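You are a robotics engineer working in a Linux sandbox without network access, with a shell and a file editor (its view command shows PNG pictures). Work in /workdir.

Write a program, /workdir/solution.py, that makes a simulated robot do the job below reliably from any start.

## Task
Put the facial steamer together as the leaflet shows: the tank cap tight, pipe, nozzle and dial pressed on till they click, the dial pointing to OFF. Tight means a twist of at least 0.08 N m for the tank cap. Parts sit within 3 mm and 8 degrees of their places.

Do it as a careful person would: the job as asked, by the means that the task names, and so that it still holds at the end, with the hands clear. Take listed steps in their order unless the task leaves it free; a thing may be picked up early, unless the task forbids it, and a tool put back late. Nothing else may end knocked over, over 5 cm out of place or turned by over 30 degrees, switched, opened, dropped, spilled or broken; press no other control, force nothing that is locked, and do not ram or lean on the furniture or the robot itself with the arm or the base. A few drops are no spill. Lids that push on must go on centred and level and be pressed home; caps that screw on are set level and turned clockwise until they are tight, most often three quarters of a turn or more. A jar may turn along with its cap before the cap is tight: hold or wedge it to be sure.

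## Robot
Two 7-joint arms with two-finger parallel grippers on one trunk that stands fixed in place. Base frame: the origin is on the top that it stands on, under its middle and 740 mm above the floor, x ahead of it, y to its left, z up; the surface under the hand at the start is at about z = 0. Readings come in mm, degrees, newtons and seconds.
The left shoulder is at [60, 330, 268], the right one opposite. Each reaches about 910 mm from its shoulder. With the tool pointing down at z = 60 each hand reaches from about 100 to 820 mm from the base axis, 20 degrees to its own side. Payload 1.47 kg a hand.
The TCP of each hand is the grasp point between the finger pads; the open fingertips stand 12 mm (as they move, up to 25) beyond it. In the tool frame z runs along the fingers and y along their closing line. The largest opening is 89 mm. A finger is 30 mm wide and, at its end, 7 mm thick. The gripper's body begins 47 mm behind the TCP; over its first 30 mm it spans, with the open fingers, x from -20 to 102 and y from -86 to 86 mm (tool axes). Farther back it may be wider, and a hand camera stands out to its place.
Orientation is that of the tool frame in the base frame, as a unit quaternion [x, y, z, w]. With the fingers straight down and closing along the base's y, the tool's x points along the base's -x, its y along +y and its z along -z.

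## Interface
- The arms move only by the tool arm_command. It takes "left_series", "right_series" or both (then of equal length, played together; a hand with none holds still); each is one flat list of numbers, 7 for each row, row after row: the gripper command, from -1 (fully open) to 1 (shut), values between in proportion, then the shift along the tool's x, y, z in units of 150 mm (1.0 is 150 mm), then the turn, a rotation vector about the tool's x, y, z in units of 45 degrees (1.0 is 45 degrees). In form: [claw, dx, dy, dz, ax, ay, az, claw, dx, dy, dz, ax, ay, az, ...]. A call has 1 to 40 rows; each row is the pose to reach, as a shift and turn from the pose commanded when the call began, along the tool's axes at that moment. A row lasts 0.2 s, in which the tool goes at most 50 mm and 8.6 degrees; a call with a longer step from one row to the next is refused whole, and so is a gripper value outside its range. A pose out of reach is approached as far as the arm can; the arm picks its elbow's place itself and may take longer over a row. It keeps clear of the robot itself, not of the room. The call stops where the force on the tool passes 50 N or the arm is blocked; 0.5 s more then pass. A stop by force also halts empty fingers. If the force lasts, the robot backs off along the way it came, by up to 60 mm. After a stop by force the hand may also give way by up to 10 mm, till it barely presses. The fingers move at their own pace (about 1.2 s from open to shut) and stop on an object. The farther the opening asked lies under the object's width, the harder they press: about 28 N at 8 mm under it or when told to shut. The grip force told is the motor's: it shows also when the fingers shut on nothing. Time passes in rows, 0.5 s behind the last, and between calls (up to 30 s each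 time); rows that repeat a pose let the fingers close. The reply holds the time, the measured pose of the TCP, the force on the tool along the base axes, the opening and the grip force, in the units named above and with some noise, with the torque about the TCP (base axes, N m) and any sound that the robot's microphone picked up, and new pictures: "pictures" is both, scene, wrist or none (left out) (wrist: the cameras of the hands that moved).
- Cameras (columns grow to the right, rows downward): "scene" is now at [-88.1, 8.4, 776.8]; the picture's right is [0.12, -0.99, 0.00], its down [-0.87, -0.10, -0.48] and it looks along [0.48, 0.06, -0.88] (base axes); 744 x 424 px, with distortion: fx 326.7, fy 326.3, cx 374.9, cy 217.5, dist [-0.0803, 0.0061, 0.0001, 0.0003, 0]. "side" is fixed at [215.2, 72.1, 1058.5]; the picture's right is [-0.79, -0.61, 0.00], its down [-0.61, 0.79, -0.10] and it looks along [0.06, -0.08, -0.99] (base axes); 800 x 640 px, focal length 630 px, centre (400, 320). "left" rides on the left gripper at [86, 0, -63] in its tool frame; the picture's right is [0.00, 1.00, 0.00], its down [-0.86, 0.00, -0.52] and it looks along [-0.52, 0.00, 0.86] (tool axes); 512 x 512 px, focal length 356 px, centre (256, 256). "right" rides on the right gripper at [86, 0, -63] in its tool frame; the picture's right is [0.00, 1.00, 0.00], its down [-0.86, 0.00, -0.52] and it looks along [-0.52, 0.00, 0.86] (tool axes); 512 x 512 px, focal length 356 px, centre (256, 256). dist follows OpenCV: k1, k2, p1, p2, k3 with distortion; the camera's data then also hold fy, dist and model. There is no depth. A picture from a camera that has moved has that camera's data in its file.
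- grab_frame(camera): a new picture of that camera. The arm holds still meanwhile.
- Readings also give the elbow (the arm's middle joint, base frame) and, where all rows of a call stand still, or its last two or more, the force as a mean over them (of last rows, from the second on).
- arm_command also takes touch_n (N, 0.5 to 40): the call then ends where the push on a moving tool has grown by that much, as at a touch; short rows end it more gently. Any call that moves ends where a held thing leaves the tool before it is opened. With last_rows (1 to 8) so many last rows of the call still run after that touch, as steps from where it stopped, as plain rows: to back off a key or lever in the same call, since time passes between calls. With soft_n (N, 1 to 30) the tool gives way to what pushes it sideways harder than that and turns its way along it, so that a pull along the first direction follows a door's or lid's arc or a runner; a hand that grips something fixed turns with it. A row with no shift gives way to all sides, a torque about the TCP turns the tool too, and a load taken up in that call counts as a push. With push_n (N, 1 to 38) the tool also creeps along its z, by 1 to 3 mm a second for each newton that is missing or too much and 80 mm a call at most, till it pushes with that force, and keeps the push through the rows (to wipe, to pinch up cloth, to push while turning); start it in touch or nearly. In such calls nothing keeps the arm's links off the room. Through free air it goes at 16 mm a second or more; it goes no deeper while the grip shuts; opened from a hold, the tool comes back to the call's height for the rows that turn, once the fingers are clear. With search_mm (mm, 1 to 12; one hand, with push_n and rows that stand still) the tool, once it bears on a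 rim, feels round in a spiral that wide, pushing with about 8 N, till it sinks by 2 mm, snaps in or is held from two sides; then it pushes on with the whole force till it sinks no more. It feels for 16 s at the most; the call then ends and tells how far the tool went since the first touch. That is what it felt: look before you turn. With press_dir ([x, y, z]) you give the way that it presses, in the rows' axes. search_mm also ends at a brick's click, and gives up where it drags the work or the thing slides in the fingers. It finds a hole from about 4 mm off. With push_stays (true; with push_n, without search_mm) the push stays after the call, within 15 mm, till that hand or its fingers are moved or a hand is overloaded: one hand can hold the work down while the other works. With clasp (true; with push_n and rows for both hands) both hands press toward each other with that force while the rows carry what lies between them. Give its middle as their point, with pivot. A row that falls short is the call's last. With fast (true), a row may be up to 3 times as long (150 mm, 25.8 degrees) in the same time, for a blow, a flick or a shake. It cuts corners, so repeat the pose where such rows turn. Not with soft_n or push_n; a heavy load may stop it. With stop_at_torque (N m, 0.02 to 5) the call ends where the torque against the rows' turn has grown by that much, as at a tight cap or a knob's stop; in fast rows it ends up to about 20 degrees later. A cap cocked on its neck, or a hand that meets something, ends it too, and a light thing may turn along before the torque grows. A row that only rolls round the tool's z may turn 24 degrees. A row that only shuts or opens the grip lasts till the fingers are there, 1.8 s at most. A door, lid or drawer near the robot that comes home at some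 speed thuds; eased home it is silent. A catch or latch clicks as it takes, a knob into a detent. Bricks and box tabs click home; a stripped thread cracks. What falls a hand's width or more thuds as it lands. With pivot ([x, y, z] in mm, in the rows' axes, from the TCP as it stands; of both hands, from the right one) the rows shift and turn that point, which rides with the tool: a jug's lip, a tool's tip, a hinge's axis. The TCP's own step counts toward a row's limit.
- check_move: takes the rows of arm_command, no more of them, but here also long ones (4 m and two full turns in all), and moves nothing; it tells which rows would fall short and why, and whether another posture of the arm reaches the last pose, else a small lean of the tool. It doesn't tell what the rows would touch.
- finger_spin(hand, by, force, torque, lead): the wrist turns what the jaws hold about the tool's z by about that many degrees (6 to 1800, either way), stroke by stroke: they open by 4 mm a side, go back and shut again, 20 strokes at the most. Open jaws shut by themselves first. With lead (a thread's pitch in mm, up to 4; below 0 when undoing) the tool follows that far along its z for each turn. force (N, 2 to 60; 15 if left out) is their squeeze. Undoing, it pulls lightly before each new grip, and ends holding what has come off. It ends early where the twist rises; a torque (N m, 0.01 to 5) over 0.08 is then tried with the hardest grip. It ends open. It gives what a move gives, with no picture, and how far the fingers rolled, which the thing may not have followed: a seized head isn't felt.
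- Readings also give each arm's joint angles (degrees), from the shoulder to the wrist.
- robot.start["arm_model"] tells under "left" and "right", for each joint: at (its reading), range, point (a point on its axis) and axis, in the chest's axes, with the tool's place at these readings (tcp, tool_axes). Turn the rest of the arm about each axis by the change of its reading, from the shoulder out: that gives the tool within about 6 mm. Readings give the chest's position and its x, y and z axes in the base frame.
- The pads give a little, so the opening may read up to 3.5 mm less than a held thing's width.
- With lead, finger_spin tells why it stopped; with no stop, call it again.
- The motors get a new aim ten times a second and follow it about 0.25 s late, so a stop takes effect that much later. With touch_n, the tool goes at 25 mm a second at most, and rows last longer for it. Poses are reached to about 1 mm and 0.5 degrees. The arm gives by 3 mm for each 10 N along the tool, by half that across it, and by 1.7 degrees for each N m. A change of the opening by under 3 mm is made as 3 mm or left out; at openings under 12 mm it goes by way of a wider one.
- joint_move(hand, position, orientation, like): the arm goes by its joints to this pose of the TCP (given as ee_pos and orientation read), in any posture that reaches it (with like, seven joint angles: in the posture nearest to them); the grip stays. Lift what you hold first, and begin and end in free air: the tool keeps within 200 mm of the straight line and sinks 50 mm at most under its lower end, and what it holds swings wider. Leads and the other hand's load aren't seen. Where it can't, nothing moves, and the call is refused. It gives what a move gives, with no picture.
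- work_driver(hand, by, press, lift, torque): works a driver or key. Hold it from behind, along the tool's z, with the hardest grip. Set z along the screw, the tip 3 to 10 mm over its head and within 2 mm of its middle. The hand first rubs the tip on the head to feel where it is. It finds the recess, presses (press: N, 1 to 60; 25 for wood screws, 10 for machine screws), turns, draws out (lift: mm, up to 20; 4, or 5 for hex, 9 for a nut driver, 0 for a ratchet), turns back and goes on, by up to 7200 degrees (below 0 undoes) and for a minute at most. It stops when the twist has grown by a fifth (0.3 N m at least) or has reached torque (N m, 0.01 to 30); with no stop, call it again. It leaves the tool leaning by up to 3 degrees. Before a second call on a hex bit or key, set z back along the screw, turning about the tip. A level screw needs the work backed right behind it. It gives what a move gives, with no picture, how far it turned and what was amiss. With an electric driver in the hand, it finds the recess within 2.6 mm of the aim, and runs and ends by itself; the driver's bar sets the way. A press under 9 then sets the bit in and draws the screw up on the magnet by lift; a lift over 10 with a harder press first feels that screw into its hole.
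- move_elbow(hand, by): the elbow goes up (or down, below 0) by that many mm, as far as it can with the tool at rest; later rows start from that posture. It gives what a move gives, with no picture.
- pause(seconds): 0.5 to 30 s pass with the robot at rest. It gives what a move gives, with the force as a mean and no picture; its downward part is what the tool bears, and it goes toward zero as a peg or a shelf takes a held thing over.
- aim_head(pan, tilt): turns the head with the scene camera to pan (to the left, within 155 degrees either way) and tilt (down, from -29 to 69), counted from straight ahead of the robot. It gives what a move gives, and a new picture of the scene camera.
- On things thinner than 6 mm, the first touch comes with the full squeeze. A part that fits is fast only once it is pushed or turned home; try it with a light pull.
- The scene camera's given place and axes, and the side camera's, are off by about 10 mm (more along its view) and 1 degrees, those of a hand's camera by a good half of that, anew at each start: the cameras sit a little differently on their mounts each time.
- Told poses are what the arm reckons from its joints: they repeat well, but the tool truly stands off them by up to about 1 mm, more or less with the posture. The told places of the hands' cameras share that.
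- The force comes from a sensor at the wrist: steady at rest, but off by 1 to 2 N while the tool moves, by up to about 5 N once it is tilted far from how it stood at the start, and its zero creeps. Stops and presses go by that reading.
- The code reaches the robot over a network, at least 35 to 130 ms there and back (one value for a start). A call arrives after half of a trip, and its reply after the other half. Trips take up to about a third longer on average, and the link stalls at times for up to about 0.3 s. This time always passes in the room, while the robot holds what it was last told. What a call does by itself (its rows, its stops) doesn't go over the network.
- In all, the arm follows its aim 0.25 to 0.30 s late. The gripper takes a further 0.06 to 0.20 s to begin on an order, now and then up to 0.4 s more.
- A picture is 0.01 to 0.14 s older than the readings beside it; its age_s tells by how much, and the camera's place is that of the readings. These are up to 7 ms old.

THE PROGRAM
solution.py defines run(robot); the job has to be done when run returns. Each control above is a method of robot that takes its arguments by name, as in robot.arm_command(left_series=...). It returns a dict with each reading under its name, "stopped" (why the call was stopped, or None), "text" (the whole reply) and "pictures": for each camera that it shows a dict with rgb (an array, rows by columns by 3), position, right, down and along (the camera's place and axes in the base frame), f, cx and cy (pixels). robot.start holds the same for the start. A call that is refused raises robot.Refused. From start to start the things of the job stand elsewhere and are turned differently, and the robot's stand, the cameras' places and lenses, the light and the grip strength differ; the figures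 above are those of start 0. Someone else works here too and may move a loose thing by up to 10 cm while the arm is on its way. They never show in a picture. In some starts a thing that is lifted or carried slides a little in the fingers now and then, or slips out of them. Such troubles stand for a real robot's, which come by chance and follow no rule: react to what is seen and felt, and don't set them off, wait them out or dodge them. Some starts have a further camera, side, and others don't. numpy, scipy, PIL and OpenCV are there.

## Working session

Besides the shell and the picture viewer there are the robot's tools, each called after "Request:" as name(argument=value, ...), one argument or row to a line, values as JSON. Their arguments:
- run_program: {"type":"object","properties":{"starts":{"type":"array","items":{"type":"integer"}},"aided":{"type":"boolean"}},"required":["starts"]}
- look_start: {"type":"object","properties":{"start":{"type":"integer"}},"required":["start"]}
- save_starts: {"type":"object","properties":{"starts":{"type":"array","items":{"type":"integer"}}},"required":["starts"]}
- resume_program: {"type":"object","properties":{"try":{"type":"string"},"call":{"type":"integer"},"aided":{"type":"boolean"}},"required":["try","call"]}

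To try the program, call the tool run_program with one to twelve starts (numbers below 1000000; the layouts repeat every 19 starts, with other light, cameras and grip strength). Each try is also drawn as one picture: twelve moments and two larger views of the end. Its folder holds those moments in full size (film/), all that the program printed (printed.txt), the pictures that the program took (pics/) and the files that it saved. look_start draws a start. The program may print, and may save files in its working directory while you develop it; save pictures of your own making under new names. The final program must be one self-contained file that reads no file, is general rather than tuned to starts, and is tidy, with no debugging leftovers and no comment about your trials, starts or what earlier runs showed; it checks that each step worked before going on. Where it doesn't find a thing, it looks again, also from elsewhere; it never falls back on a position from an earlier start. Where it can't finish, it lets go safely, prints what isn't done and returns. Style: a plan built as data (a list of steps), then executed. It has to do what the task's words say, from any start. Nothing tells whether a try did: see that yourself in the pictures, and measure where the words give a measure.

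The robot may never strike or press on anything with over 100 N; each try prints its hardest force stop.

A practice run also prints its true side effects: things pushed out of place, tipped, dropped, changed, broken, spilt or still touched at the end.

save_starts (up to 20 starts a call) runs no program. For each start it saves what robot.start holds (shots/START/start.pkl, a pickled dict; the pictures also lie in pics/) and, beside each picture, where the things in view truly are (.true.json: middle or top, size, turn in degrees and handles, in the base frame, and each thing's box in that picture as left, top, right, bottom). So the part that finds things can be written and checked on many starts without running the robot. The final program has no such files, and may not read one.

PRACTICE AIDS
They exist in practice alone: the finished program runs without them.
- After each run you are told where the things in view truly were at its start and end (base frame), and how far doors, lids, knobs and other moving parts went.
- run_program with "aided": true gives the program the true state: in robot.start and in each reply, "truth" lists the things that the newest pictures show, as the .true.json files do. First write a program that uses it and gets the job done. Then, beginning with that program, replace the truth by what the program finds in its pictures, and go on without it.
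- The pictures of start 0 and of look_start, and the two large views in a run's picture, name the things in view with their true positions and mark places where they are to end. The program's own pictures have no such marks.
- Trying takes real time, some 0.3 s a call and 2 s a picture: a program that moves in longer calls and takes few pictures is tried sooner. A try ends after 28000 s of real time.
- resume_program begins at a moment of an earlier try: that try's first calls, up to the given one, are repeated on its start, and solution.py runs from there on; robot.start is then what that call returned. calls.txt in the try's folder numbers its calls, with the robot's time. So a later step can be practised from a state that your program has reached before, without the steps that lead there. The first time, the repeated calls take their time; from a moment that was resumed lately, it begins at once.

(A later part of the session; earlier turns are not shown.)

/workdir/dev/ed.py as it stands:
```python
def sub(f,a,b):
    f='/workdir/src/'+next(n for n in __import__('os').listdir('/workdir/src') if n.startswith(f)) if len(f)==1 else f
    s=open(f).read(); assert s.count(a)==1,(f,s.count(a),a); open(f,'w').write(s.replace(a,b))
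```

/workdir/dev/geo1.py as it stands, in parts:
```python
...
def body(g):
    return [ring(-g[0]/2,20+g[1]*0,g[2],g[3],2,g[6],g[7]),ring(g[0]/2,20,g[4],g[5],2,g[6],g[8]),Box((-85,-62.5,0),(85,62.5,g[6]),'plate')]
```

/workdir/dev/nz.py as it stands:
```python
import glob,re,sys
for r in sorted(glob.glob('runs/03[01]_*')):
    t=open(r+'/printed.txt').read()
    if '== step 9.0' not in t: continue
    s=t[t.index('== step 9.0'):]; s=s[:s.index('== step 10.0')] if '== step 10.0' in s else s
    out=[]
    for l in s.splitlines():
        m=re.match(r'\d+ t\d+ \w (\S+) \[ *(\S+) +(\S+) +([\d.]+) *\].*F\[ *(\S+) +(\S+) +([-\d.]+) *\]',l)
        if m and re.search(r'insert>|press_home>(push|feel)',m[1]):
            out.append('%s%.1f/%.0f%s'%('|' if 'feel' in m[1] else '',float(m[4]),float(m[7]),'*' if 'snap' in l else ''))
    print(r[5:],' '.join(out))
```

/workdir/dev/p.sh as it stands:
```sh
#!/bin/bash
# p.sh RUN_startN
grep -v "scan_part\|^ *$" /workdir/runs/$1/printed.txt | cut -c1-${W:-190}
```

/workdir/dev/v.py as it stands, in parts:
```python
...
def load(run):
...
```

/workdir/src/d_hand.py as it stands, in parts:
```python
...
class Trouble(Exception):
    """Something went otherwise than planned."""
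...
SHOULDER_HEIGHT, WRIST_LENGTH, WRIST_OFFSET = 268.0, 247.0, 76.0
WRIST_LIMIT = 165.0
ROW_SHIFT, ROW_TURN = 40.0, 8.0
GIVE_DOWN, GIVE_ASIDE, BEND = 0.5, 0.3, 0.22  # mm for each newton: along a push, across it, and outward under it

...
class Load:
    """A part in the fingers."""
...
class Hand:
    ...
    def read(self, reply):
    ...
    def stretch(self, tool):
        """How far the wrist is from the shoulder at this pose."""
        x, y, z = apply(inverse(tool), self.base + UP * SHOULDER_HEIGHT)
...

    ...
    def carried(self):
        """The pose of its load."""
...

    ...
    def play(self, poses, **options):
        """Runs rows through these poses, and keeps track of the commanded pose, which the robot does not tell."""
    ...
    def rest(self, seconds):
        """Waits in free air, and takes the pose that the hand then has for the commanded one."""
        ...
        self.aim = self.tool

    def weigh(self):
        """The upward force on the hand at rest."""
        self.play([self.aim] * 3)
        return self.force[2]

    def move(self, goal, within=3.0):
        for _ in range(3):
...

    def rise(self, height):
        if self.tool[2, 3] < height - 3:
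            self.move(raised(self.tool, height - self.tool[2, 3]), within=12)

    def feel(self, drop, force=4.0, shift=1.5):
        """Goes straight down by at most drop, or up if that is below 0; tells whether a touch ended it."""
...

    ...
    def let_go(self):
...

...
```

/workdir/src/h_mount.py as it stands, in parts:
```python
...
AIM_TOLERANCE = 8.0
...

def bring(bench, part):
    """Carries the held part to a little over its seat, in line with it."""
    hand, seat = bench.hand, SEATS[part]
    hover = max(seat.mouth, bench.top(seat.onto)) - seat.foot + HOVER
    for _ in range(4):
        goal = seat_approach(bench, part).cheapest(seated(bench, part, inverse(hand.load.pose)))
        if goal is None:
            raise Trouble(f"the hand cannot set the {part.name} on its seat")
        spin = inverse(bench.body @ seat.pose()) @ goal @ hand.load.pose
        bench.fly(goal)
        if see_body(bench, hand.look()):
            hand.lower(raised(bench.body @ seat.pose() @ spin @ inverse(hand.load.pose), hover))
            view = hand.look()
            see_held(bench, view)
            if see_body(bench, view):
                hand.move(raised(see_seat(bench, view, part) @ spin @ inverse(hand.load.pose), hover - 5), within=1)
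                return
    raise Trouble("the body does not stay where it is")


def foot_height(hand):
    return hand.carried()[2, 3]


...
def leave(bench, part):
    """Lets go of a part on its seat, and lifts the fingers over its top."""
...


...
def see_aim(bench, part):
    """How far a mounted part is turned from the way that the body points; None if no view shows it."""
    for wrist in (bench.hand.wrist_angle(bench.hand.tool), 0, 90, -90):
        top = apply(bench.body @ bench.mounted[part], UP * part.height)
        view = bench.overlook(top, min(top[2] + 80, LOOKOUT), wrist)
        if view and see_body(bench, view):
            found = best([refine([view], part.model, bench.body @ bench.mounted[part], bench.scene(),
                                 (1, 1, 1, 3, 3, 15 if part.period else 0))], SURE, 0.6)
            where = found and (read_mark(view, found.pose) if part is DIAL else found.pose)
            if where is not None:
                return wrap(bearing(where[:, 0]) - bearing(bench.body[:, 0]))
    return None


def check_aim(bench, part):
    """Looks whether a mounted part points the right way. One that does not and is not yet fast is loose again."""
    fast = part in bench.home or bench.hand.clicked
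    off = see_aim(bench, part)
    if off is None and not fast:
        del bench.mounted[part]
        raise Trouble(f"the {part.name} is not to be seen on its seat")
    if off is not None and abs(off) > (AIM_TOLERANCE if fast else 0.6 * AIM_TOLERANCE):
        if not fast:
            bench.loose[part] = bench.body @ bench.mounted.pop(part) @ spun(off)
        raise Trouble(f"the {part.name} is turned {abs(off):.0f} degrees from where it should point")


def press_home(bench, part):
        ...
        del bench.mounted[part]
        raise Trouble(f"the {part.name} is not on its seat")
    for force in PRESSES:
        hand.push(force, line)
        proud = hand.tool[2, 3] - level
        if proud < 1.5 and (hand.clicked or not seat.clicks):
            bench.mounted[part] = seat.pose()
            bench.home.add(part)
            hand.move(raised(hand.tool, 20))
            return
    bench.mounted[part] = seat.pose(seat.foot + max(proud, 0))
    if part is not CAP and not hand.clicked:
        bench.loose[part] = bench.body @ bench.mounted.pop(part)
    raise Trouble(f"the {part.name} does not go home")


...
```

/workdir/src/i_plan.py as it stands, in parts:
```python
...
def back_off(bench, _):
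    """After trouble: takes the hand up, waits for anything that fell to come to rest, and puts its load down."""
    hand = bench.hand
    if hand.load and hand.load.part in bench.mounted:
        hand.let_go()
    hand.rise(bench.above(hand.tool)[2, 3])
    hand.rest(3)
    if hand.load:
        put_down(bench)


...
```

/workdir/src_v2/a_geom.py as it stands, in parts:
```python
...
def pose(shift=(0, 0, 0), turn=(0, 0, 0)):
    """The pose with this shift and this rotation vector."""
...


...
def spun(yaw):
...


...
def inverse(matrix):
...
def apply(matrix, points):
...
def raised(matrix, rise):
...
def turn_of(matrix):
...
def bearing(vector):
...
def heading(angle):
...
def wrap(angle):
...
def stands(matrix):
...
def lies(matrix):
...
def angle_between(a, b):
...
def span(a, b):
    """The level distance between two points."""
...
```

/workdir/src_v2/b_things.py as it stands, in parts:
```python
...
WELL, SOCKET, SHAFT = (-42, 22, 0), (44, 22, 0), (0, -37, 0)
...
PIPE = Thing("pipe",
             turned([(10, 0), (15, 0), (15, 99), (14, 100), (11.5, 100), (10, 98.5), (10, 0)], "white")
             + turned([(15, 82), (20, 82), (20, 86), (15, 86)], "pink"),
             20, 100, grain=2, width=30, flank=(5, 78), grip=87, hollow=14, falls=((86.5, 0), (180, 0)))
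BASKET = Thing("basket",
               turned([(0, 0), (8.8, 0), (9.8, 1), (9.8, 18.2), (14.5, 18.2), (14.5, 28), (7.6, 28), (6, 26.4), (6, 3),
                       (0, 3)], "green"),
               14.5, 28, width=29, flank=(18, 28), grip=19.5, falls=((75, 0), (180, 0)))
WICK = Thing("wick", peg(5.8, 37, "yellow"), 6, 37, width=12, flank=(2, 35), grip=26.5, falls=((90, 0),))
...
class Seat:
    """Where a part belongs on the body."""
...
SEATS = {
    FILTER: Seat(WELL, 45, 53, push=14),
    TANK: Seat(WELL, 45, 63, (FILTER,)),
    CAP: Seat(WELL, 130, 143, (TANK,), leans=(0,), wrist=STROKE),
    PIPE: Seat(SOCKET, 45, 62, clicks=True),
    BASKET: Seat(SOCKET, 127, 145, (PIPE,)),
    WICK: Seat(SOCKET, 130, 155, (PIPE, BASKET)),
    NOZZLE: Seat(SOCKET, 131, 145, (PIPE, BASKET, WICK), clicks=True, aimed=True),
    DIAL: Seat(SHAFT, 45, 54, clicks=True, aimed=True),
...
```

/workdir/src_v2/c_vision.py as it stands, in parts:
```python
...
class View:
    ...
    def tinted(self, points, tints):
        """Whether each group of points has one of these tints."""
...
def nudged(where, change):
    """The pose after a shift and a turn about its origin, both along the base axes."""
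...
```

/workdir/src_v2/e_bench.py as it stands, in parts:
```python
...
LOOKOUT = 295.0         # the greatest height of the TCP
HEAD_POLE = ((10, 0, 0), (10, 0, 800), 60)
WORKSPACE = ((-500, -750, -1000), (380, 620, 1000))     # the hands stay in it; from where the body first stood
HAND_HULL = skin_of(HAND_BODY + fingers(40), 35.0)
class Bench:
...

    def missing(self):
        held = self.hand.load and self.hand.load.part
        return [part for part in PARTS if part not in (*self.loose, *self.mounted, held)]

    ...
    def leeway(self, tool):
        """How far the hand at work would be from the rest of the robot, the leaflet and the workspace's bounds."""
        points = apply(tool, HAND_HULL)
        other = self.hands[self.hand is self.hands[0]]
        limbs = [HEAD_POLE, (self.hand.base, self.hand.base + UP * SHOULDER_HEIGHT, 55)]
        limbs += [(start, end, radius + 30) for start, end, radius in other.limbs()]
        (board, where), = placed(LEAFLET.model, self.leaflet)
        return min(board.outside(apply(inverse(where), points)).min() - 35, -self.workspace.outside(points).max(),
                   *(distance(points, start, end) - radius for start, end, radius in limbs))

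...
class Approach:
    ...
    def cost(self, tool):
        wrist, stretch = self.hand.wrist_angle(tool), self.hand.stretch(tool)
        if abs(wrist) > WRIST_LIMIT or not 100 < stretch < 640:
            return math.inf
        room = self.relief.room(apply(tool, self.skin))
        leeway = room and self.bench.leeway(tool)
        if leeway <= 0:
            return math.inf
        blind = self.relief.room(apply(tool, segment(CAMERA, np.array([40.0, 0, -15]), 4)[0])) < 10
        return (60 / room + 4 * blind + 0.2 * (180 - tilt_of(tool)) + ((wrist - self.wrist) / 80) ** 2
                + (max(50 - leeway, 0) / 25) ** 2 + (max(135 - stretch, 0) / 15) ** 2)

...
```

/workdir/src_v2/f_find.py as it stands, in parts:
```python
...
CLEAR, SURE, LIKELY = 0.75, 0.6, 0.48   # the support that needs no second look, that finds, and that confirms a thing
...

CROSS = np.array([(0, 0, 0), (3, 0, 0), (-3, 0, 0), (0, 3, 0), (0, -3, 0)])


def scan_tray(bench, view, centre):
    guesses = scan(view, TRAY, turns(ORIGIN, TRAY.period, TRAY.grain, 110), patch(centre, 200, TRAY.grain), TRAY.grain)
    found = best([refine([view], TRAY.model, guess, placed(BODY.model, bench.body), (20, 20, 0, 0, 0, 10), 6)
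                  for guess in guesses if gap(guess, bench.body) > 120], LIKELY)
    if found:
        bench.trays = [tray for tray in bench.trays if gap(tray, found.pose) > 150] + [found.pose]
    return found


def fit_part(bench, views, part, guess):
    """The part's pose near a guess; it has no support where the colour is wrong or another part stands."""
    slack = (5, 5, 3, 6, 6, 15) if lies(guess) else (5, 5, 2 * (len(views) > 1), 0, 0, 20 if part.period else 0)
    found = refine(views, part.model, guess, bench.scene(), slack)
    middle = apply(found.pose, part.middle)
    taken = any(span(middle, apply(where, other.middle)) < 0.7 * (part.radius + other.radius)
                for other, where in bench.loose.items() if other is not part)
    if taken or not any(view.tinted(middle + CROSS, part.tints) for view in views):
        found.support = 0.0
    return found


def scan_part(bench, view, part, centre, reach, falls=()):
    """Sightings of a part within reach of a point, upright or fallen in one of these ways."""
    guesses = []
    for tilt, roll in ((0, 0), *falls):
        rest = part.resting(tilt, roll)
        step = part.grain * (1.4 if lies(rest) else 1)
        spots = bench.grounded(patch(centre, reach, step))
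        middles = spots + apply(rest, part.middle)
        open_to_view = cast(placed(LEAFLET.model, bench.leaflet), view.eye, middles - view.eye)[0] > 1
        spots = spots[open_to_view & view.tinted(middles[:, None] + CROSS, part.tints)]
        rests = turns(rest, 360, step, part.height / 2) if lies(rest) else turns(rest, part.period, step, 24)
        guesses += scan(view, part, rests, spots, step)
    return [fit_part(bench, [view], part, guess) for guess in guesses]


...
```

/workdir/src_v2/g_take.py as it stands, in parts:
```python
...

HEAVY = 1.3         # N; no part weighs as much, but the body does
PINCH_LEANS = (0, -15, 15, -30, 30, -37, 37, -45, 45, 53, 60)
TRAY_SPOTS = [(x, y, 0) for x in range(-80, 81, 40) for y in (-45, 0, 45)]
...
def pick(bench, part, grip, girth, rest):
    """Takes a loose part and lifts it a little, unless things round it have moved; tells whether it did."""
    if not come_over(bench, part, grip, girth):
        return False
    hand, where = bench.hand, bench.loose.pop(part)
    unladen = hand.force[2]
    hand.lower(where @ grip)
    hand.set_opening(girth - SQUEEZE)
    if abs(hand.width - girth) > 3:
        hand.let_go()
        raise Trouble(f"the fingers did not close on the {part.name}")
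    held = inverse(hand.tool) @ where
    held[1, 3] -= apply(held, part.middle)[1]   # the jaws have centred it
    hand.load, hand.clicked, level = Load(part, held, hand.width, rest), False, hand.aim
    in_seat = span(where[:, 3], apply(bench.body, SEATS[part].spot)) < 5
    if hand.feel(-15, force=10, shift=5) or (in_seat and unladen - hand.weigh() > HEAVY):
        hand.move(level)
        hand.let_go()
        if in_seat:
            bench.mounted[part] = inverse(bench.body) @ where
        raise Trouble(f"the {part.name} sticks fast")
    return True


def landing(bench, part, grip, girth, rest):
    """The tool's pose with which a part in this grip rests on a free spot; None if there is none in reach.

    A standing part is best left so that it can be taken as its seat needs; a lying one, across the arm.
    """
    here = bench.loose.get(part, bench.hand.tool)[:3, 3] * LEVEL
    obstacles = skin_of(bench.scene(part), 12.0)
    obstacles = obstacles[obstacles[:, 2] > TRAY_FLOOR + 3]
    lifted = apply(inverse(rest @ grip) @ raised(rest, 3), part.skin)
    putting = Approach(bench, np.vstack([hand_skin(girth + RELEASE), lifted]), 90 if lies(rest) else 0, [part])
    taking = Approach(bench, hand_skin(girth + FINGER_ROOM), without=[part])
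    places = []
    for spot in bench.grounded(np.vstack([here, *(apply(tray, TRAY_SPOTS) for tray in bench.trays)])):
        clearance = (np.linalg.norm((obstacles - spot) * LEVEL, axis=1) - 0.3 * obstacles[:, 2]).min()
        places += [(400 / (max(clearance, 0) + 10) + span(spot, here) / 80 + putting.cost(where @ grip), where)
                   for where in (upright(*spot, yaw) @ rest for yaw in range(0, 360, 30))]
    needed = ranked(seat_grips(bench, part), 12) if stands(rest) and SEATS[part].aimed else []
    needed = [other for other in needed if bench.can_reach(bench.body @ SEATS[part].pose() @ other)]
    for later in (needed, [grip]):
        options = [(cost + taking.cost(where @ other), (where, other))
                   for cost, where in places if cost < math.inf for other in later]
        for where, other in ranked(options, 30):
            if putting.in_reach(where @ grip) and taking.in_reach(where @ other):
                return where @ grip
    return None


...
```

```bash
cd /workdir; python dev/nz.py; W=200 dev/p.sh 031_start4 | awk '/== step 9.0/,0' | grep -v "fit \|LOOK\|check " | sed -n 1,110p | cut -c1-170
```

```text
030_start0 |191.3/-0 189.4/5 189.0/7 |229.8/1 229.7/6 226.7/11 225.8/20 225.1/26 220.9/30*
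030_start1 |190.0/-0 189.0/5 188.5/8 |229.6/1 229.4/5 226.9/12 225.8/20 225.0/25 221.3/32*
030_start10 |190.5/-0 189.2/5 188.7/7 |229.8/-0 229.6/5 227.1/12 226.1/20 222.1/24*
030_start11 |190.0/-0 189.1/5 188.7/7 |230.6/0 230.3/5 226.9/11 225.9/19 225.0/26 222.1/31*
031_start12 |190.6/-0 188.2/4 186.0/7 |227.0/0 226.8/5 226.3/13 221.9/17*
031_start13 |189.9/-0 188.7/5 188.5/7 |229.4/1 229.1/5 226.2/12 225.0/20 221.3/25*
031_start15 |190.1/1 189.1/5 188.7/7 |230.5/1 229.6/5 226.8/12 225.5/20 222.5/25 222.2/32*
031_start16 |190.4/0 189.9/5 189.4/7 |231.4/-0 230.4/5 227.3/12 226.2/20 222.3/24*
031_start17 |189.2/-0 187.9/5 185.9/6 |227.2/0 227.2/6 225.9/12 221.4/17*
031_start3 |190.7/1 189.5/5 189.0/7 |231.7/2 231.3/5 229.9/13 226.2/18 225.2/26 223.3/31 223.1/38 |204.3/2 204.3/5 207.4/0 |204.3/1 204.2/5 207.1/0 |204.2/1 204.1/5 207.1/0 |204.6/1 204.6/5 208.2/0 |204.1/1 202.1/5 205.9/1 |204.3/1 204.2/5 206.9/1 |204.3/2 204.2/5 207.6/1 |204.2/2 204.1/5 207.0/1 |204.4/1 204.3/5 |190.2/2 189.4/5 188.9/7 |230.5/2 230.3/5 227.0/11 225.7/20 223.2/25 222.4/32*
031_start4 |191.4/0 191.1/5 190.8/7 |230.6/0 230.2/5 226.4/12 225.6/20 225.1/26 223.7/31 222.9/37 |223.9/1 223.8/6 223.6/13 223.1/20 223.0/26 222.9/32 222.7/38
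031_start5 |189.2/-1 186.7/4 185.7/7 |227.1/0 227.0/6 225.8/13 221.4/19*
031_start6 |189.9/-0 189.4/6 189.2/7 |230.1/-0 229.8/5 226.5/12 225.5/20 224.8/26 220.8/32*
031_start7 |189.1/-2 188.3/5 188.0/7 |229.0/0 227.7/5 226.5/12 225.4/20 221.3/25*
031_start8 |188.9/-0 186.8/4 185.8/7 |227.0/0 226.9/6 225.9/12 221.4/18*
031_start9 |190.1/-0 189.3/5 188.5/7 |229.7/0 229.5/6 227.0/12 225.9/20 225.3/26 221.9/1*
== step 9.0 set_on nozzle (call 307, cpu 69)
      truth [276.0, -244.0, 41.0] -68.0 0 [4.0, 78.0]
   PICK nozzle right polar [ 21.5 238.2  55.    1.    0.    8.   -0. ] stretch 130 leeway 13 tilt 0->0 purchase 22 cpu 69
310 t548 r set_on>take>pick>come_over>fly>rise>move [267.2  23.5 230.2] yaw-124 j7 -2 F[ 0.  -0.5  0. ] T[0.06, 0.0, -0.01] w45.9  
311 t551 r set_on>take>pick>come_over>fly>move [ 282.3 -242.6  229.6] yaw-157 j7 -6 F[-0.2  0.1  0.5] T[-0.03, -0.02, -0.02] w53.1  
313 t553 r set_on>take>pick>come_over>lower>move [ 282.5 -242.3  229.7] yaw-158 j7 -5 F[ 0.  -0.2  0.2] T[0.02, 0.01, -0.01] w53.1  
314 t558 r set_on>take>pick>come_over>lower>feel [ 282.5 -242.7  122.3] yaw-158 j7 -5 F[-0.1 -0.4  0.3] T[0.05, -0.02, -0.01] w53.1  
316 t560 r set_on>take>pick>lower>move [ 281.6 -242.7  122.4] yaw-158 j7 -5 F[-0.1 -0.4  0.3] T[0.05, -0.02, -0.01] w53.1  
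317 t563 r set_on>take>pick>lower>feel [ 281.5 -243.1   55. ] yaw-158 j7 -14 F[-0.2 -0.3  0.4] T[0.03, -0.04, -0.02] w53.1  
318 t565 r set_on>take>pick>set_opening [ 281.4 -243.1   55. ] yaw-157 j7 -15 F[-0.3 -0.4  0.7] T[0.04, -0.03, -0.01] w39.9  
319 t566 r set_on>take>pick>feel [ 281.7 -242.9   69.7] yaw-157 j7 -14 F[-0.3 -0.5  0. ] T[0.06, -0.05, 0.0] w39.9  
321 t568 r set_on>bring>fly>rise>move [ 281.7 -243.2  251.2] yaw-157 j7 -12 F[-0.1 -0.5 -0.2] T[0.07, -0.02, -0.01] w39.9  
322 t571 r set_on>bring>fly>move [262.   25.7 251.2] yaw-197 j7 59 F[ 0.  -0.5 -0.2] T[0.06, -0.02, 0.0] w39.6  
324 t573 r set_on>bring>lower>move [263.4  25.4 250.8] yaw-197 j7 59 F[-0.1 -0.5  0.1] T[0.06, -0.03, 0.0] w39.6  
325 t574 r set_on>bring>lower>feel [263.5  25.1 231. ] yaw-197 j7 59 F[ 0.  -0.5  0. ] T[0.06, 0.0, -0.01] w39.6  
      held nozzle before err[ 0.9 -0.7  0.4] 4.2 after err[ 0.9 -0.7  0.4] 4.2 
327 t577 r set_on>bring>move [263.7  25.5 226.7] yaw-197 j7 59 F[-0.1 -0.6  0.1] T[0.09, -0.02, -0.01] w39.6  
328 t583 r set_on>insert>feel [263.6  25.  191.4] yaw-197 j7 60 F[ 0.5 -0.4  0.5] T[0.09, -0.02, 0.0] w39.6  ["stopped in row 27 (right hand): the force on the tool chang
329 t585 r set_on>insert>push [263.5  25.1 191.1] yaw-197 j7 60 F[ 0.6 -1.6  5.1] T[-0.03, -0.08, 0.0] w39.6 {'push_n': 6} 
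330 t587 r set_on>insert>push [263.6  25.2 190.8] yaw-197 j7 60 F[ 0.2 -0.9  7.3] T[0.0, -0.03, 0.0] w39.6 {'push_n': 8.0} 
331 t589 r set_on>leave>let_go>set_opening [263.5  25.1 190.9] yaw-197 j7 60 F[-0.  -0.4  0.6] T[0.05, 0.0, 0.0] w48.8  
332 t590 r set_on>leave>move [263.1  24.8 249.8] yaw-197 j7 59 F[ 0.  -0.3  0.2] T[0.05, 0.0, -0.01] w48.8  
== step 9.1 check_aim nozzle (call 332, cpu 70)
      truth [253.0, 30.0, 177.0] -112.0 10 [135.0, 218.0]
333 t591 r check_aim>see_aim>overlook>hands_for>use>park>move [263.2  24.6 295.1] yaw-197 j7 59 F[ 0.  -0.5  0.2] T[0.06, -0.01, 0.0] w48.8  
334 t595 r check_aim>see_aim>overlook>hands_for>use>park>move [ 377.7 -347.   293.4] yaw-183 j7 -6 F[ 0.  -0.2  0.4] T[0.03, 0.0, -0.02] w39.9  
335 pause {'seconds': 0.5}
337 t600 l check_aim>see_aim>overlook>fly>move [291.3  45.4 286.1] yaw52 j7 -77 F[-0.7 -0.7  0.1] T[0.11, -0.11, 0.0] w70.0  
338 t602 l check_aim>see_aim>overlook>fly>move [272.2  29.2 285.7] yaw44 j7 -82 F[-0.7 -0.6 -0.3] T[0.09, -0.1, -0.01] w70.0  
341 t606 l check_aim>see_aim>overlook>fly>move [261.8  30.1 285. ] yaw-236 j7 -5 F[-0.8 -0.6  0. ] T[0.1, -0.13, -0.01] w70.0  
== step 9.2 press_home nozzle (call 342, cpu 71)
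      truth [253.0, 30.0, 177.0] -112.0 10 [135.0, 218.0]
345 t610 l press_home>fly>move [276.4  20.7 268.7] yaw-198 j7 33 F[-0.5 -0.8  0.1] T[0.11, -0.09, 0.01] w0.0  
346 t612 l press_home>set_opening [276.3  20.6 268.6] yaw-198 j7 33 F[-0.7 -0.5 -0. ] T[0.1, -0.1, 0.01] w0.0  
347 t613 l press_home>lower>feel [276.1  20.9 242.1] yaw-198 j7 33 F[-0.6 -0.7  0. ] T[0.1, -0.09, 0.02] w0.0  
348 t616 l press_home>feel [276.9  20.  230.6] yaw-198 j7 34 F[-0.6 -1.   0.3] T[0.14, -0.09, 0.03] w0.0  ["stopped in row 12 (left hand): the force on the tool changed b
349 t618 l press_home>push [276.8  20.  230.2] yaw-198 j7 34 F[-0.7 -0.4  5.2] T[0.12, -0.07, 0.02] w0.0 {'push_n': 6} 
350 t620 l press_home>push [275.4  22.  226.4] yaw-198 j7 33 F[ 0.  -0.6 11.9] T[0.17, 0.02, 0.02] w0.0 {'push_n': 13} 
351 t622 l press_home>push [276.5  20.  225.6] yaw-198 j7 34 F[ 0.9 -0.4 19.5] T[0.24, 0.04, 0.04] w0.0 {'push_n': 20} 
352 t624 l press_home>push [276.2  20.7 225.1] yaw-198 j7 33 F[ 2.1 -1.4 25.6] T[0.27, 0.07, -0.02] w0.0 {'push_n': 26} 
353 t626 l press_home>push [277.1  20.1 223.7] yaw-198 j7 34 F[ 4.9 -1.5 31.1] T[0.25, 0.09, 0.04] w0.0 {'push_n': 32} 
354 t628 l press_home>push [279.2  19.6 222.9] yaw-198 j7 34 F[ 7.5 -2.6 37.4] T[0.24, 0.05, 0.04] w0.0 {'push_n': 38} 
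!! TROUBLE the nozzle does not go home
Trying to click the nozzle onto the pipe: the nozzle does not go home.
355 t630 l back_off>rise>move [279.1  20.3 223.7] yaw-198 j7 33 F[-0.7 -1.5  2.5] T[0.08, -0.06, 0.02] w0.0  
356 pause {'seconds': 3}
== step 9.0 set_on nozzle (call 356, cpu 72)
      truth [255.0, 29.0, 169.0] -113.0 6 [129.0, 209.0]
   PICK nozzle left polar [-56.  369.  180.1  37.5   0.    0.    0. ] stretch 333 leeway 114 tilt 0->0 purchase 24 cpu 72
359 t635 l set_on>take>pick>come_over>fly>rise>move [278.4  21.2 228.9] yaw-198 j7 33 F[-0.4 -0.5 -0.1] T[0.08, -0.08, 0.02] w52.8  
360 t636 l set_on>take>pick>come_over>fly>move [266.4  23.3 230. ] yaw-199 j7 31 F[-0.5 -0.7  0.1] T[0.11, -0.08, 0.0] w52.8  
363 t641 l set_on>take>hunt>overlook>fly>move [328.  -69.  294.4] yaw-236 j7 0 F[-0.8 -0.7 -0.1] T[0.11, -0.13, -0.01] w69.6  
366 t653 l set_on>take>hunt>study>overlook>fly>move [175.5 129.1 229.1] yaw44 j7 -80 F[-0.4 -0.9  0.1] T[0.13, -0.07, 0.0] w69.6  
367 t654 l set_on>take>hunt>study>overlook>lower>move [175.7 128.9 229.2] yaw44 j7 -80 F[-0.5 -1.   0. ] T[0.15, -0.08, 0.0] w69.6  
368 t658 l set_on>take>hunt>study>overlook>lower>feel [175.8 129.1 149.9] yaw44 j7 -80 F[-1.  -0.7  0.4] T[0.11, -0.15, 0.0] w69.6  
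371 t660 l set_on>take>hunt>study>overlook>fly>rise>move [176.1 129.7 230. ] yaw44 j7 -80 F[-0.8 -0.8  0.5] T[0.11, -0.12, 0.0] w69.6  
372 t663 l set_on>take>hunt>study>overlook>fly>move [199.2 126.3 230.5] yaw-236 j7 -16 F[-0.8 -0.5  0.2] T[0.07, -0.12, 0.0] w69.6  
373 t664 l set_on>take>hunt>study>overlook>lower>move [199.3 126.8 229.8] yaw-236 j7 -16 F[-0.8 -0.6  0.2] T[0.09, -0.13, 0.0] w69.6  
374 t668 l set_on>take>hunt>study>overlook>lower>feel [199.3 127.3 150.2] yaw-236 j7 -16 F[-0.8 -0.6  0.1] T[0.08, -0.13, 0.0] w69.6  
377 t671 l set_on>take>hunt>study>overlook>fly>rise>move [199.4 127.4 230.6] yaw-236 j7 -16 F[-0.6 -0.6 -0.1] T[0.09, -0.1, 0.0] w69.6  
378 t674 l set_on>take>hunt>study>overlook>fly>move [205.4 150.3 229.7] yaw-156 j7 46 F[-0.6 -0.7 -0.2] T[0.11, -0.1, -0.01] w69.6  
379 t678 l set_on>take>hunt>study>overlook>lower>feel [205.6 150.  150.3] yaw-156 j7 45 F[-0.9 -0.6  0.2] T[0.08, -0.14, 0.0] w69.6  
382 t680 l set_on>take>hunt>study>overlook>fly>rise>move [205.4 150.6 229.9] yaw-156 j7 46 F[-0.6 -0.9  0. ] T[0.13, -0.09, -0.01] w69.6  
383 t685 l set_on>take>hunt>study>overlook>fly>move [259.5  26.  266.9] yaw51 j7 -78 F[-0.9 -0.4 -0.1] T[0.07, -0.14, 0.0] w69.6  
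384 t686 l set_on>take>hunt>study>overlook>fly>move [261.2  19.6 269.1] yaw44 j7 -84 F[-1.  -0.7 -0.3] T[0.1, -0.15, -0.01] w69.6  
387 t690 l set_on>take>hunt>study>overlook>fly>move [267.1  18.8 268.8] yaw-236 j7 -9 F[-0.8 -0.5  0. ] T[0.07, -0.12, 0.0] w69.6  
390 t694 l set_on>take>hunt>study>overlook>fly>move [268.6  24.5 269. ] yaw-156 j7 64 F[-0.9 -0.7  0. ] T[0.1, -0.14, -0.01] w69.6  
393 t699 l set_on>take>hunt>overlook>fly>move [225.3 -27.5 295.3] yaw-245 j7 -9 F[-0.6 -0.4  0.2] T[0.05, -0.09, -0.01] w69.6  
396 t711 l set_on>take>hunt>study>overlook>fly>move [211.8 150.3 229.5] yaw34 j7 -97 F[-0.8 -0.3  0.2] T[0.05, -0.12, -0.01] w69.6  
397 t714 l set_on>take>hunt>study>overlook>lower>feel [212.3 151.  150.6] yaw35 j7 -97 F[-0.7 -0.6  0.4] T[0.07, -0.12, -0.01] w69.6  
400 t717 l set_on>take>hunt>study>overlook>fly>rise>move [212.4 151.3 229.6] yaw35 j7 -98 F[-0.8 -0.5 -0.2] T[0.07, -0.13, -0.01] w69.6  
401 t720 l set_on>take>hunt>study>overlook>fly>move [240.1 148.  230.2] yaw-225 j7 -17 F[-0.8 -0.6  0.1] T[0.08, -0.12, -0.01] w69.6  
402 t724 l set_on>take>hunt>study>overlook>lower>feel [239.8 148.1 150.7] yaw-225 j7 -17 F[-0.8 -0.7 -0.2] T[0.1, -0.12, 0.0] w69.6  
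405 t727 l set_on>take>hunt>study>overlook>fly>rise>move [239.9 148.3 230.2] yaw-225 j7 -17 F[-0.6 -0.7 -0.1] T[0.11, -0.09, -0.01] w69.6  
406 t731 l set_on>take>hunt>study>overlook>fly>move [231.4 178.6 230. ] yaw-106 j7 78 F[-0.6 -0.8  0.2] T[0.11, -0.09, -0.01] w69.6  
407 t735 l set_on>take>hunt>study>overlook>lower>feel [231.2 179.4 150. ] yaw-106 j7 77 F[-0.6 -0.7  0.1] T[0.1, -0.1, -0.01] w69.6  
410 t738 l set_on>take>hunt>study>overlook>fly>rise>move [231.4 179.  229.9] yaw-106 j7 77 F[-1.  -0.7  0.1] T[0.1, -0.14, -0.01] w69.6  
411 t742 l set_on>take>hunt>study>overlook>fly>move [217.9 158.2 230.1] yaw-263 j7 -46 F[-0.7 -0.5  0.2] T[0.07, -0.11, -0.01] w69.6  
412 t745 l set_on>take>hunt>study>overlook>fly>move [211.9 150.5 229.7] yaw34 j7 -96 F[-0.7 -0.4  0.2] T[0.06, -0.1, 0.0] w69.6  
413 t749 l set_on>take>hunt>study>overlook>lower>feel [211.7 151.3 150.3] yaw34 j7 -96 F[-0.7 -0.7  0.4] T[0.1, -0.1, -0.01] w69.6  
416 t751 l set_on>take>hunt>study>overlook>fly>rise>move [211.8 151.6 229.7] yaw34 j7 -96 F[-0.7 -0.6 -0.1] T[0.1, -0.11, 0.0] w69.6  
417 t755 l set_on>take>hunt>study>overlook>fly>move [239.4 147.4 230.4] yaw-225 j7 -14 F[-0.9 -0.5  0.1] T[0.08, -0.13, -0.01] w69.6  
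418 t759 l set_on>take>hunt>study>overlook>lower>feel [239.4 148.2 149.9] yaw-225 j7 -15 F[-0.6 -0.5  0.2] T[0.08, -0.1, 0.0] w69.6  
421 t761 l set_on>take>hunt>study>overlook>fly>rise>move [239.1 147.8 230.2] yaw-225 j7 -15 F[-0.8 -0.4  0. ] T[0.06, -0.12, -0.01] w69.6  
422 t765 l set_on>take>hunt>study>overlook>fly>move [231.7 178.4 229.4] yaw-105 j7 80 F[-0.7 -0.5  0.2] T[0.08, -0.1, 0.0] w69.6  
423 t769 l set_on>take>hunt>study>overlook>lower>feel [231.8 179.1 149.9] yaw-105 j7 80 F[-0.6 -0.5  0.1] T[0.08, -0.09, -0.01] w69.6  
426 t772 l set_on>take>hunt>overlook>fly>rise>move [232.  179.  230.7] yaw-105 j7 80 F[-0.8 -0.6  0.2] T[0.08, -0.13, -0.01] w69.6  
427 t776 l set_on>take>hunt>overlook>fly>move [436.2 -22.5 295.1] yaw-239 j7 -9 F[-0.6 -0.3  0. ] T[0.04, -0.09, -0.01] w69.6  
430 t787 l set_on>take>hunt>study>overlook>fly>move [196.2  56.  228.9] yaw17 j7 -119 F[-0.6 -0.6  0.1] T[0.09, -0.09, 0.0] w69.6  
431 t788 l set_on>take>hunt>study>overlook>lower>move [196.4  55.8 229. ] yaw17 j7 -119 F[-0.5 -0.6  0.2] T[0.08, -0.08, 0.0] w69.6  
432 t791 l set_on>take>hunt>study>overlook>lower>feel [196.5  55.2 178.6] yaw17 j7 -120 F[-0.4 -0.5  0.2] T[0.08, -0.08, 0.0] w69.6  
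435 t793 l set_on>take>hunt>study>overlook>fly>rise>move [196.1  55.4 230.5] yaw17 j7 -119 F[-0.7 -0.4 -0.1] T[0.06, -0.11, 0.0] w69.6  
436 t797 l set_on>take>hunt>study>overlook>fly>move [202.2  52.9 230.4] yaw-243 j7 -34 F[-0.6 -0.3  0.1] T[0.05, -0.1, -0.01] w69.6  
437 t800 l set_on>take>hunt>study>overlook>lower>feel [202.6  52.8 179.1] yaw-243 j7 -35 F[-0.7 -0.1  0.2] T[0.02, -0.11, 0.0] w69.6  
440 t802 l set_on>take>hunt>study>overlook>fly>rise>move [202.5  53.4 230.1] yaw-243 j7 -35 F[-0.5 -0.4 -0.1] T[0.06, -0.08, -0.01] w69.6  
441 t805 l set_on>take>hunt>study>overlook>fly>move [204.5  57.6 230.3] yaw-163 j7 33 F[-0.6 -0.3  0.1] T[0.04, -0.09, 0.0] w69.6  
442 t807 l set_on>take>hunt>study>overlook>lower>feel [204.3  56.6 215.4] yaw-163 j7 33 F[-0.7 -2.6  0.5] T[0.01, -0.09, -0.06] w70.0  ["stopped in row 6 (left hand): the
!! TROUBLE the left hand met something on its way down
Trying to click the nozzle onto the pipe: the left hand met something on its way down.
443 t808 l back_off>rise>move [204.3  58.2 229.3] yaw-163 j7 33 F[-0.7 -0.2  0. ] T[0.02, -0.1, -0.01] w69.6  
444 pause {'seconds': 3}
== step 9.0 set_on nozzle (call 444, cpu 101)
      truth [255.0, 29.0, 169.0] -113.0 6 [129.0, 209.0]
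446 t814 l set_on>take>hunt>overlook>fly>move [256.9 -40.8 294.7] yaw-242 j7 -27 F[-0.7 -0.4  0.4] T[0.06, -0.12, 0.0] w69.6  
449 t826 l set_on>take>hunt>study>overlook>fly>move [259.7  21.1 268.5] yaw44 j7 -99 F[-0.7 -0.6  0. ] T[0.09, -0.11, 0.0] w69.6  
452 t830 l set_on>take>hunt>study>overlook>fly>move [265.1  20.3 268.6] yaw-236 j7 -31 F[-0.8 -0.6  0.2] T[0.09, -0.13, 0.0] w69.6  
455 t834 l set_on>take>hunt>study>overlook>fly>move [267.2  25.  268.5] yaw-156 j7 37 F[-0.9 -0.4  0. ] T[0.06, -0.14, -0.01] w69.6  
   PICK nozzle left polar [-56.4 364.8 182.4  36.5  -0.   -0.   -0. ] stretch 331 leeway 119 tilt 0->0 purchase 24 cpu 110
459 t838 l set_on>take>pick>come_over>fly>move [261.8  26.2 230.2] yaw-200 j7 -1 F[-0.9 -0.3  0.1] T[0.04, -0.14, 0.0] w52.8  
461 t840 l set_on>take>pick>come_over>lower>move [264.3  24.8 249.5] yaw-203 j7 -4 F[-0.6 -0.3 -0.1] T[0.04, -0.09, 0.0] w52.8  
```

```bash
cd /workdir; cat dev/h_room.py
```

```text
def _HOOK(p):
    for pan,tilt in ((0,10),(50,15),(-50,15),(0,40),(60,50),(-60,50)):
        r=p.aim_head(pan=pan,tilt=tilt)
```

```bash
cd /workdir; cp -r src src_v3; cat > /tmp/e1.py <<'E'
exec(open('dev/ed.py').read())
# 1 nozzle
sub('b','NOZZLE: Seat(SOCKET, 131, 145, (PIPE, BASKET, WICK), clicks=True, aimed=True),','NOZZLE: Seat(SOCKET, 131, 145, (PIPE, BASKET, WICK), push=14, clicks=True, aimed=True),')
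# 3 tint cross
sub('f','CROSS = np.array([(0, 0, 0), (3, 0, 0), (-3, 0, 0), (0, 3, 0), (0, -3, 0)])','CROSS = np.array([(0, 0, 0), (1, 0, 0), (-1, 0, 0), (0, 1, 0), (0, -1, 0)]) / 3  # in a part\'s widths')
sub('f','view.tinted(middle + CROSS, part.tints)','view.tinted(middle + CROSS * part.width, part.tints)')
sub('f','view.tinted(middles[:, None] + CROSS, part.tints)','view.tinted(middles[:, None] + CROSS * part.width, part.tints)')
# 2 in seat
sub('f','''    slack = (5, 5, 3, 6, 6, 15) if lies(guess) else (5, 5, 2 * (len(views) > 1), 0, 0, 20 if part.period else 0)
''','''    slack = (5, 5, 2 * (len(views) > 1), 0, 0, 20 if part.period else 0)
    if lies(guess):
        slack = (5, 5, 3, 6, 6, 15)
    elif bench.in_seat(part, guess):
        slack = SEATED_SLACK + slack[5:]
''')
sub('f','''

def scan_tray(bench''','''SEATED_SLACK = (1, 1, 1, 4, 4)


def scan_tray(bench''')
sub('e','''    def missing(self):''','''    def in_seat(self, part, where):
        """Whether a part has entered its seat, where it may hold on so that the body would follow if it were lifted."""
        seat = SEATS[part]
        return stands(where) and span(where[:, 3], apply(self.body, seat.spot)) < 6 and where[2, 3] < seat.mouth

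    def missing(self):''')
sub('g','''HEAVY = 1.3         # N; no part weighs as much, but the body does
''','')
sub('g','''    """Takes a loose part and lifts it a little, unless things round it have moved; tells whether it did."""''',
 '''    """Grips a loose part, unless things round it have moved; tells whether it did."""''')
sub('g','''    unladen = hand.force[2]
''','')
sub('g','''    hand.load, hand.clicked, level = Load(part, held, hand.width, rest), False, hand.aim
    in_seat = span(where[:, 3], apply(bench.body, SEATS[part].spot)) < 5
    if hand.feel(-15, force=10, shift=5) or (in_seat and unladen - hand.weigh() > HEAVY):
        hand.move(level)
        hand.let_go()
        if in_seat:
            bench.mounted[part] = inverse(bench.body) @ where
        raise''','''    hand.load, hand.clicked = Load(part, held, hand.width, rest), False
    if not bench.in_seat(part, where) and hand.feel(-15, force=10, shift=5):
        hand.let_go()
        raise''')
sub('d','''    def weigh(self):
        """The upward force on the hand at rest."""
        self.play([self.aim] * 3)
        return self.force[2]

''','')
sub('h','''def foot_height(hand):''','''def straighten(bench, part):
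    """Turns a part that is held in its seat until it is upright and points the right way."""
    hand, where = bench.hand, bench.hand.carried()
    turn = turn_of(spun(bearing((bench.body if SEATS[part].aimed else where)[:, 0])) @ inverse(where))
    shares = np.linspace(0, 1, 4 + int(np.linalg.norm(turn) / 6))[1:]
    hand.play([nudged(where, np.r_[0, 0, 0, share * turn]) @ inverse(hand.load.pose) for share in shares], touch_n=15)


def foot_height(hand):''')
sub('h','''        bring(bench, part)
        insert''','''        (straighten if bench.in_seat(part, bench.hand.carried()) else bring)(bench, part)
        insert''')
sub('h','''    """How far a mounted part is turned from the way that the body points; None if no view shows it."""''','''    """The pose in which a mounted part is seen; None if no view shows it."""''')
sub('h','''                                 (1, 1, 1, 3, 3, 15 if part.period else 0))], SURE, 0.6)''','''                                 (*SEATED_SLACK, 15 if part.period else 0))], SURE, 0.6)''')
sub('h','''                return wrap(bearing(where[:, 0]) - bearing(bench.body[:, 0]))
''','''                return where
''')
sub('h','''    """Looks whether a mounted part points the right way. One that does not and is not yet fast is loose again."""
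    fast = part in bench.home or bench.hand.clicked
    off = see_aim(bench, part)
    if off is None and not fast:
        del bench.mounted[part]
        raise Trouble(f"the {part.name} is not to be seen on its seat")
    if off is not None and abs(off) > (AIM_TOLERANCE if fast else 0.6 * AIM_TOLERANCE):
        if not fast:
            bench.loose[part] = bench.body @ bench.mounted.pop(part) @ spun(off)
        raise Trouble(f"the {part.name} is turned {abs(off):.0f} degrees from where it should point")
''','''    """Looks whether a mounted part stands straight and points the right way; if not, and not yet fast, it is loose."""
    fast = part in bench.home or bench.hand.clicked
    where = see_aim(bench, part)
    if where is None:
        if fast:
            return
        del bench.mounted[part]
        raise Trouble(f"the {part.name} is not to be seen on its seat")
    off = angle_between(where, bench.body)
    if off > (AIM_TOLERANCE if fast else 0.7 * AIM_TOLERANCE):
        if not fast:
            del bench.mounted[part]
            bench.loose[part] = where
        raise Trouble(f"the {part.name} is {off:.0f} degrees off")
''')
# 4 trapped arm
sub('h','''            hand.move(raised(hand.tool, 20))
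            return''','''            hand.move(raised(line, 16))
            return''')
sub('d','''    def rise(self, height):''','''    def unfold(self):
        """Tips the wrist away from the shoulder, as an arm that is folded to its end may not get straight up."""
        for _ in range(6):
            if self.stretch(self.tool) < FOLDED + 15:
                steps = [raised(self.aim, 5) @ pose(turn=4 * heading(angle)) for angle in range(0, 360, 30)]
                self.play([max(steps, key=self.stretch)] * 2, touch_n=10)

    def rise(self, height):''')
sub('d','''WRIST_LIMIT = 165.0
''','''WRIST_LIMIT = 165.0
FOLDED, STRETCHED = 106.0, 640.0        # the least and the greatest way from shoulder to wrist
''')
sub('e','''        if abs(wrist) > WRIST_LIMIT or not 100 < stretch < 640:''','''        if abs(wrist) > WRIST_LIMIT or not FOLDED < stretch < STRETCHED:''')
sub('i','''    if hand.load and hand.load.part in bench.mounted:
        hand.let_go()
    hand.rise''','''    if hand.load and (hand.load.part in bench.mounted or bench.in_seat(hand.load.part, hand.carried())):
        leave(bench, hand.load.part)
    hand.unfold()
    hand.rise''')
# 5 head stand
sub('e','''HEAD_POLE = ((10, 0, 0), (10, 0, 800), 60)
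''','''HEAD_STAND = [((0, 0, 0), (0, 0, 40), 66), ((-20, 0, 100), (55, 0, 100), 40), ((-22, 0, 0), (-22, 0, 800), 45)]
''')
sub('e','limbs = [HEAD_POLE, (self.hand.base','limbs = [*HEAD_STAND, (self.hand.base')
E
python /tmp/e1.py; awk 'length>120' src/*.py; W=220 dev/p.sh 033_start15 | head -60; cat dev/h_pole.py
```

```text
1 t1 l park_both>park>move [411.9 211.2 295.1] yaw0 j7 -156 F[0.6 0.  0.4] T[0.0, 0.08, 0.01] w88.8  
2 t6 l park_both>park>move [379.8 422.4 294.7] yaw-206 j7 -36 F[ 0.4 -0.2  0.1] T[0.02, 0.06, 0.01] w39.6  
3 t8 l park_both>park>move [341.2 480.5 294.8] yaw-152 j7 5 F[0.4 0.  0.1] T[0.01, 0.06, 0.01] w39.6  
4 t9 r park_both>park>move [ 371.1 -124.1  295.2] yaw-0 j7 -142 F[-0.1  0.   0. ] T[0.0, -0.01, 0.0] w88.8  
5 t13 r park_both>park>move [ 387.2 -319.4  294.7] yaw-159 j7 -16 F[-0.1  0.1 -0.2] T[-0.01, -0.01, -0.01] w40.4  
6 t15 r park_both>park>move [ 380.1 -346.6  294.7] yaw-183 j7 2 F[-0.1  0.1  0.2] T[-0.01, -0.01, -0.01] w40.4  
OUT {'at': [37.82, -21.9, -16.1, 125.68, -6.13, 75.54, -155.59], 'range': [[-175.0, 175.0], [-116.0, 118.0], [-175.0, 175.0], [-3.0, 181.0], [-175.0, 175.0], [-95.0, 178.0], [-175.0, 175.0]], 'point': [[60.0, 330.0, 0.0]
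OUT yaw0 lean0 y0 z90: x=100 d=1 (row 9: the arm would meet the robot's body; short by 29.0 m
OUT yaw0 lean0 y0 z200: x=70 d=10 (row 8: the arm would meet the robot's body; short by 35.0 m
OUT yaw0 lean0 y0 z290: x=50 d=2 (row 7: the arm would meet the robot's body; short by 6.0 mm
OUT yaw0 lean-15 y0 z90: x=130 d=1 (row 9: the arm would meet the robot's body; short by 16.0 m
OUT yaw0 lean-15 y70 z90: x=30 d=2 h
OUT yaw90 lean0 y0 z90: x=70 d=8 (row 7: the arm would meet the robot's body; short by 34.0 m
OUT yaw-90 lean0 y0 z90: x=70 d=8 (row 7: the arm would meet the robot's body; short by 34.0 m
OUT yaw-90 lean0 y0 z290: x=30 d=3 h
OUT yaw0 lean-30 y0 z90: x=150 d=4 (row 10: the arm would meet the robot's body; short by 13.0 
OUT yaw-150 lean30 y0 z90: x=90 d=11 (row 7: the arm would meet the robot's body; short by 40.0 m
OUT yaw-150 lean30 y0 z260: x=50 d=2 (row 6: the arm would meet the robot's body; short by 29.0 m
END calls 6 cpu 1

def _quick(p):
    b=Bench(p); b.body=_tpose(_TRUTH[BODY]); b.workspace=Box(*b.body[:3,3]+WORKSPACE)
    t=_TRUTH[LEAFLET]; b.leaflet=upright(*t['centre'][:2],0,t['yaw']); park_both(b)
    b.trays=[upright(*t['centre'][:2],0,t['yaw']) for t in p.start['truth'] if 'tray' in t['name']]
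    for h in b.hands: h.calibrated=span(b.body[:,3],h.base)<510
    return b
def _HOOK(p):
    b=_quick(p); out=[]; h=b.hand=b.hands[0]
    out.append(str([j['range'] for j in p.start['arm_model']['left']['joints']] if 'joints' in p.start['arm_model']['left'] else p.start['arm_model']['left'])[:600])
    for yaw,lean,y,z in ((0,0,0,90),(0,0,0,200),(0,0,0,290),(0,-15,0,90),(0,-15,70,90),(90,0,0,90),(-90,0,0,90),(-90,0,0,290),(0,-30,0,90),(-150,30,0,90),(-150,30,0,260)):
        for x in range(260,20,-10):
            g=upright(x,y,z,yaw)@tipped(180+lean)
            r=p.r.check_move(**h.series(h.path([raised(g,290-z),g],4)))['text']
            if 'short' in r: break
        pts=apply(g,HAND_HULL)
        out.append('yaw%d lean%d y%d z%d: x=%d d=%.0f %s'%(yaw,lean,y,z,x,distance(pts,*HEAD_POLE[:2]),r[r.find('(row'):][:60]))
    for o in out: print('OUT',o)
```

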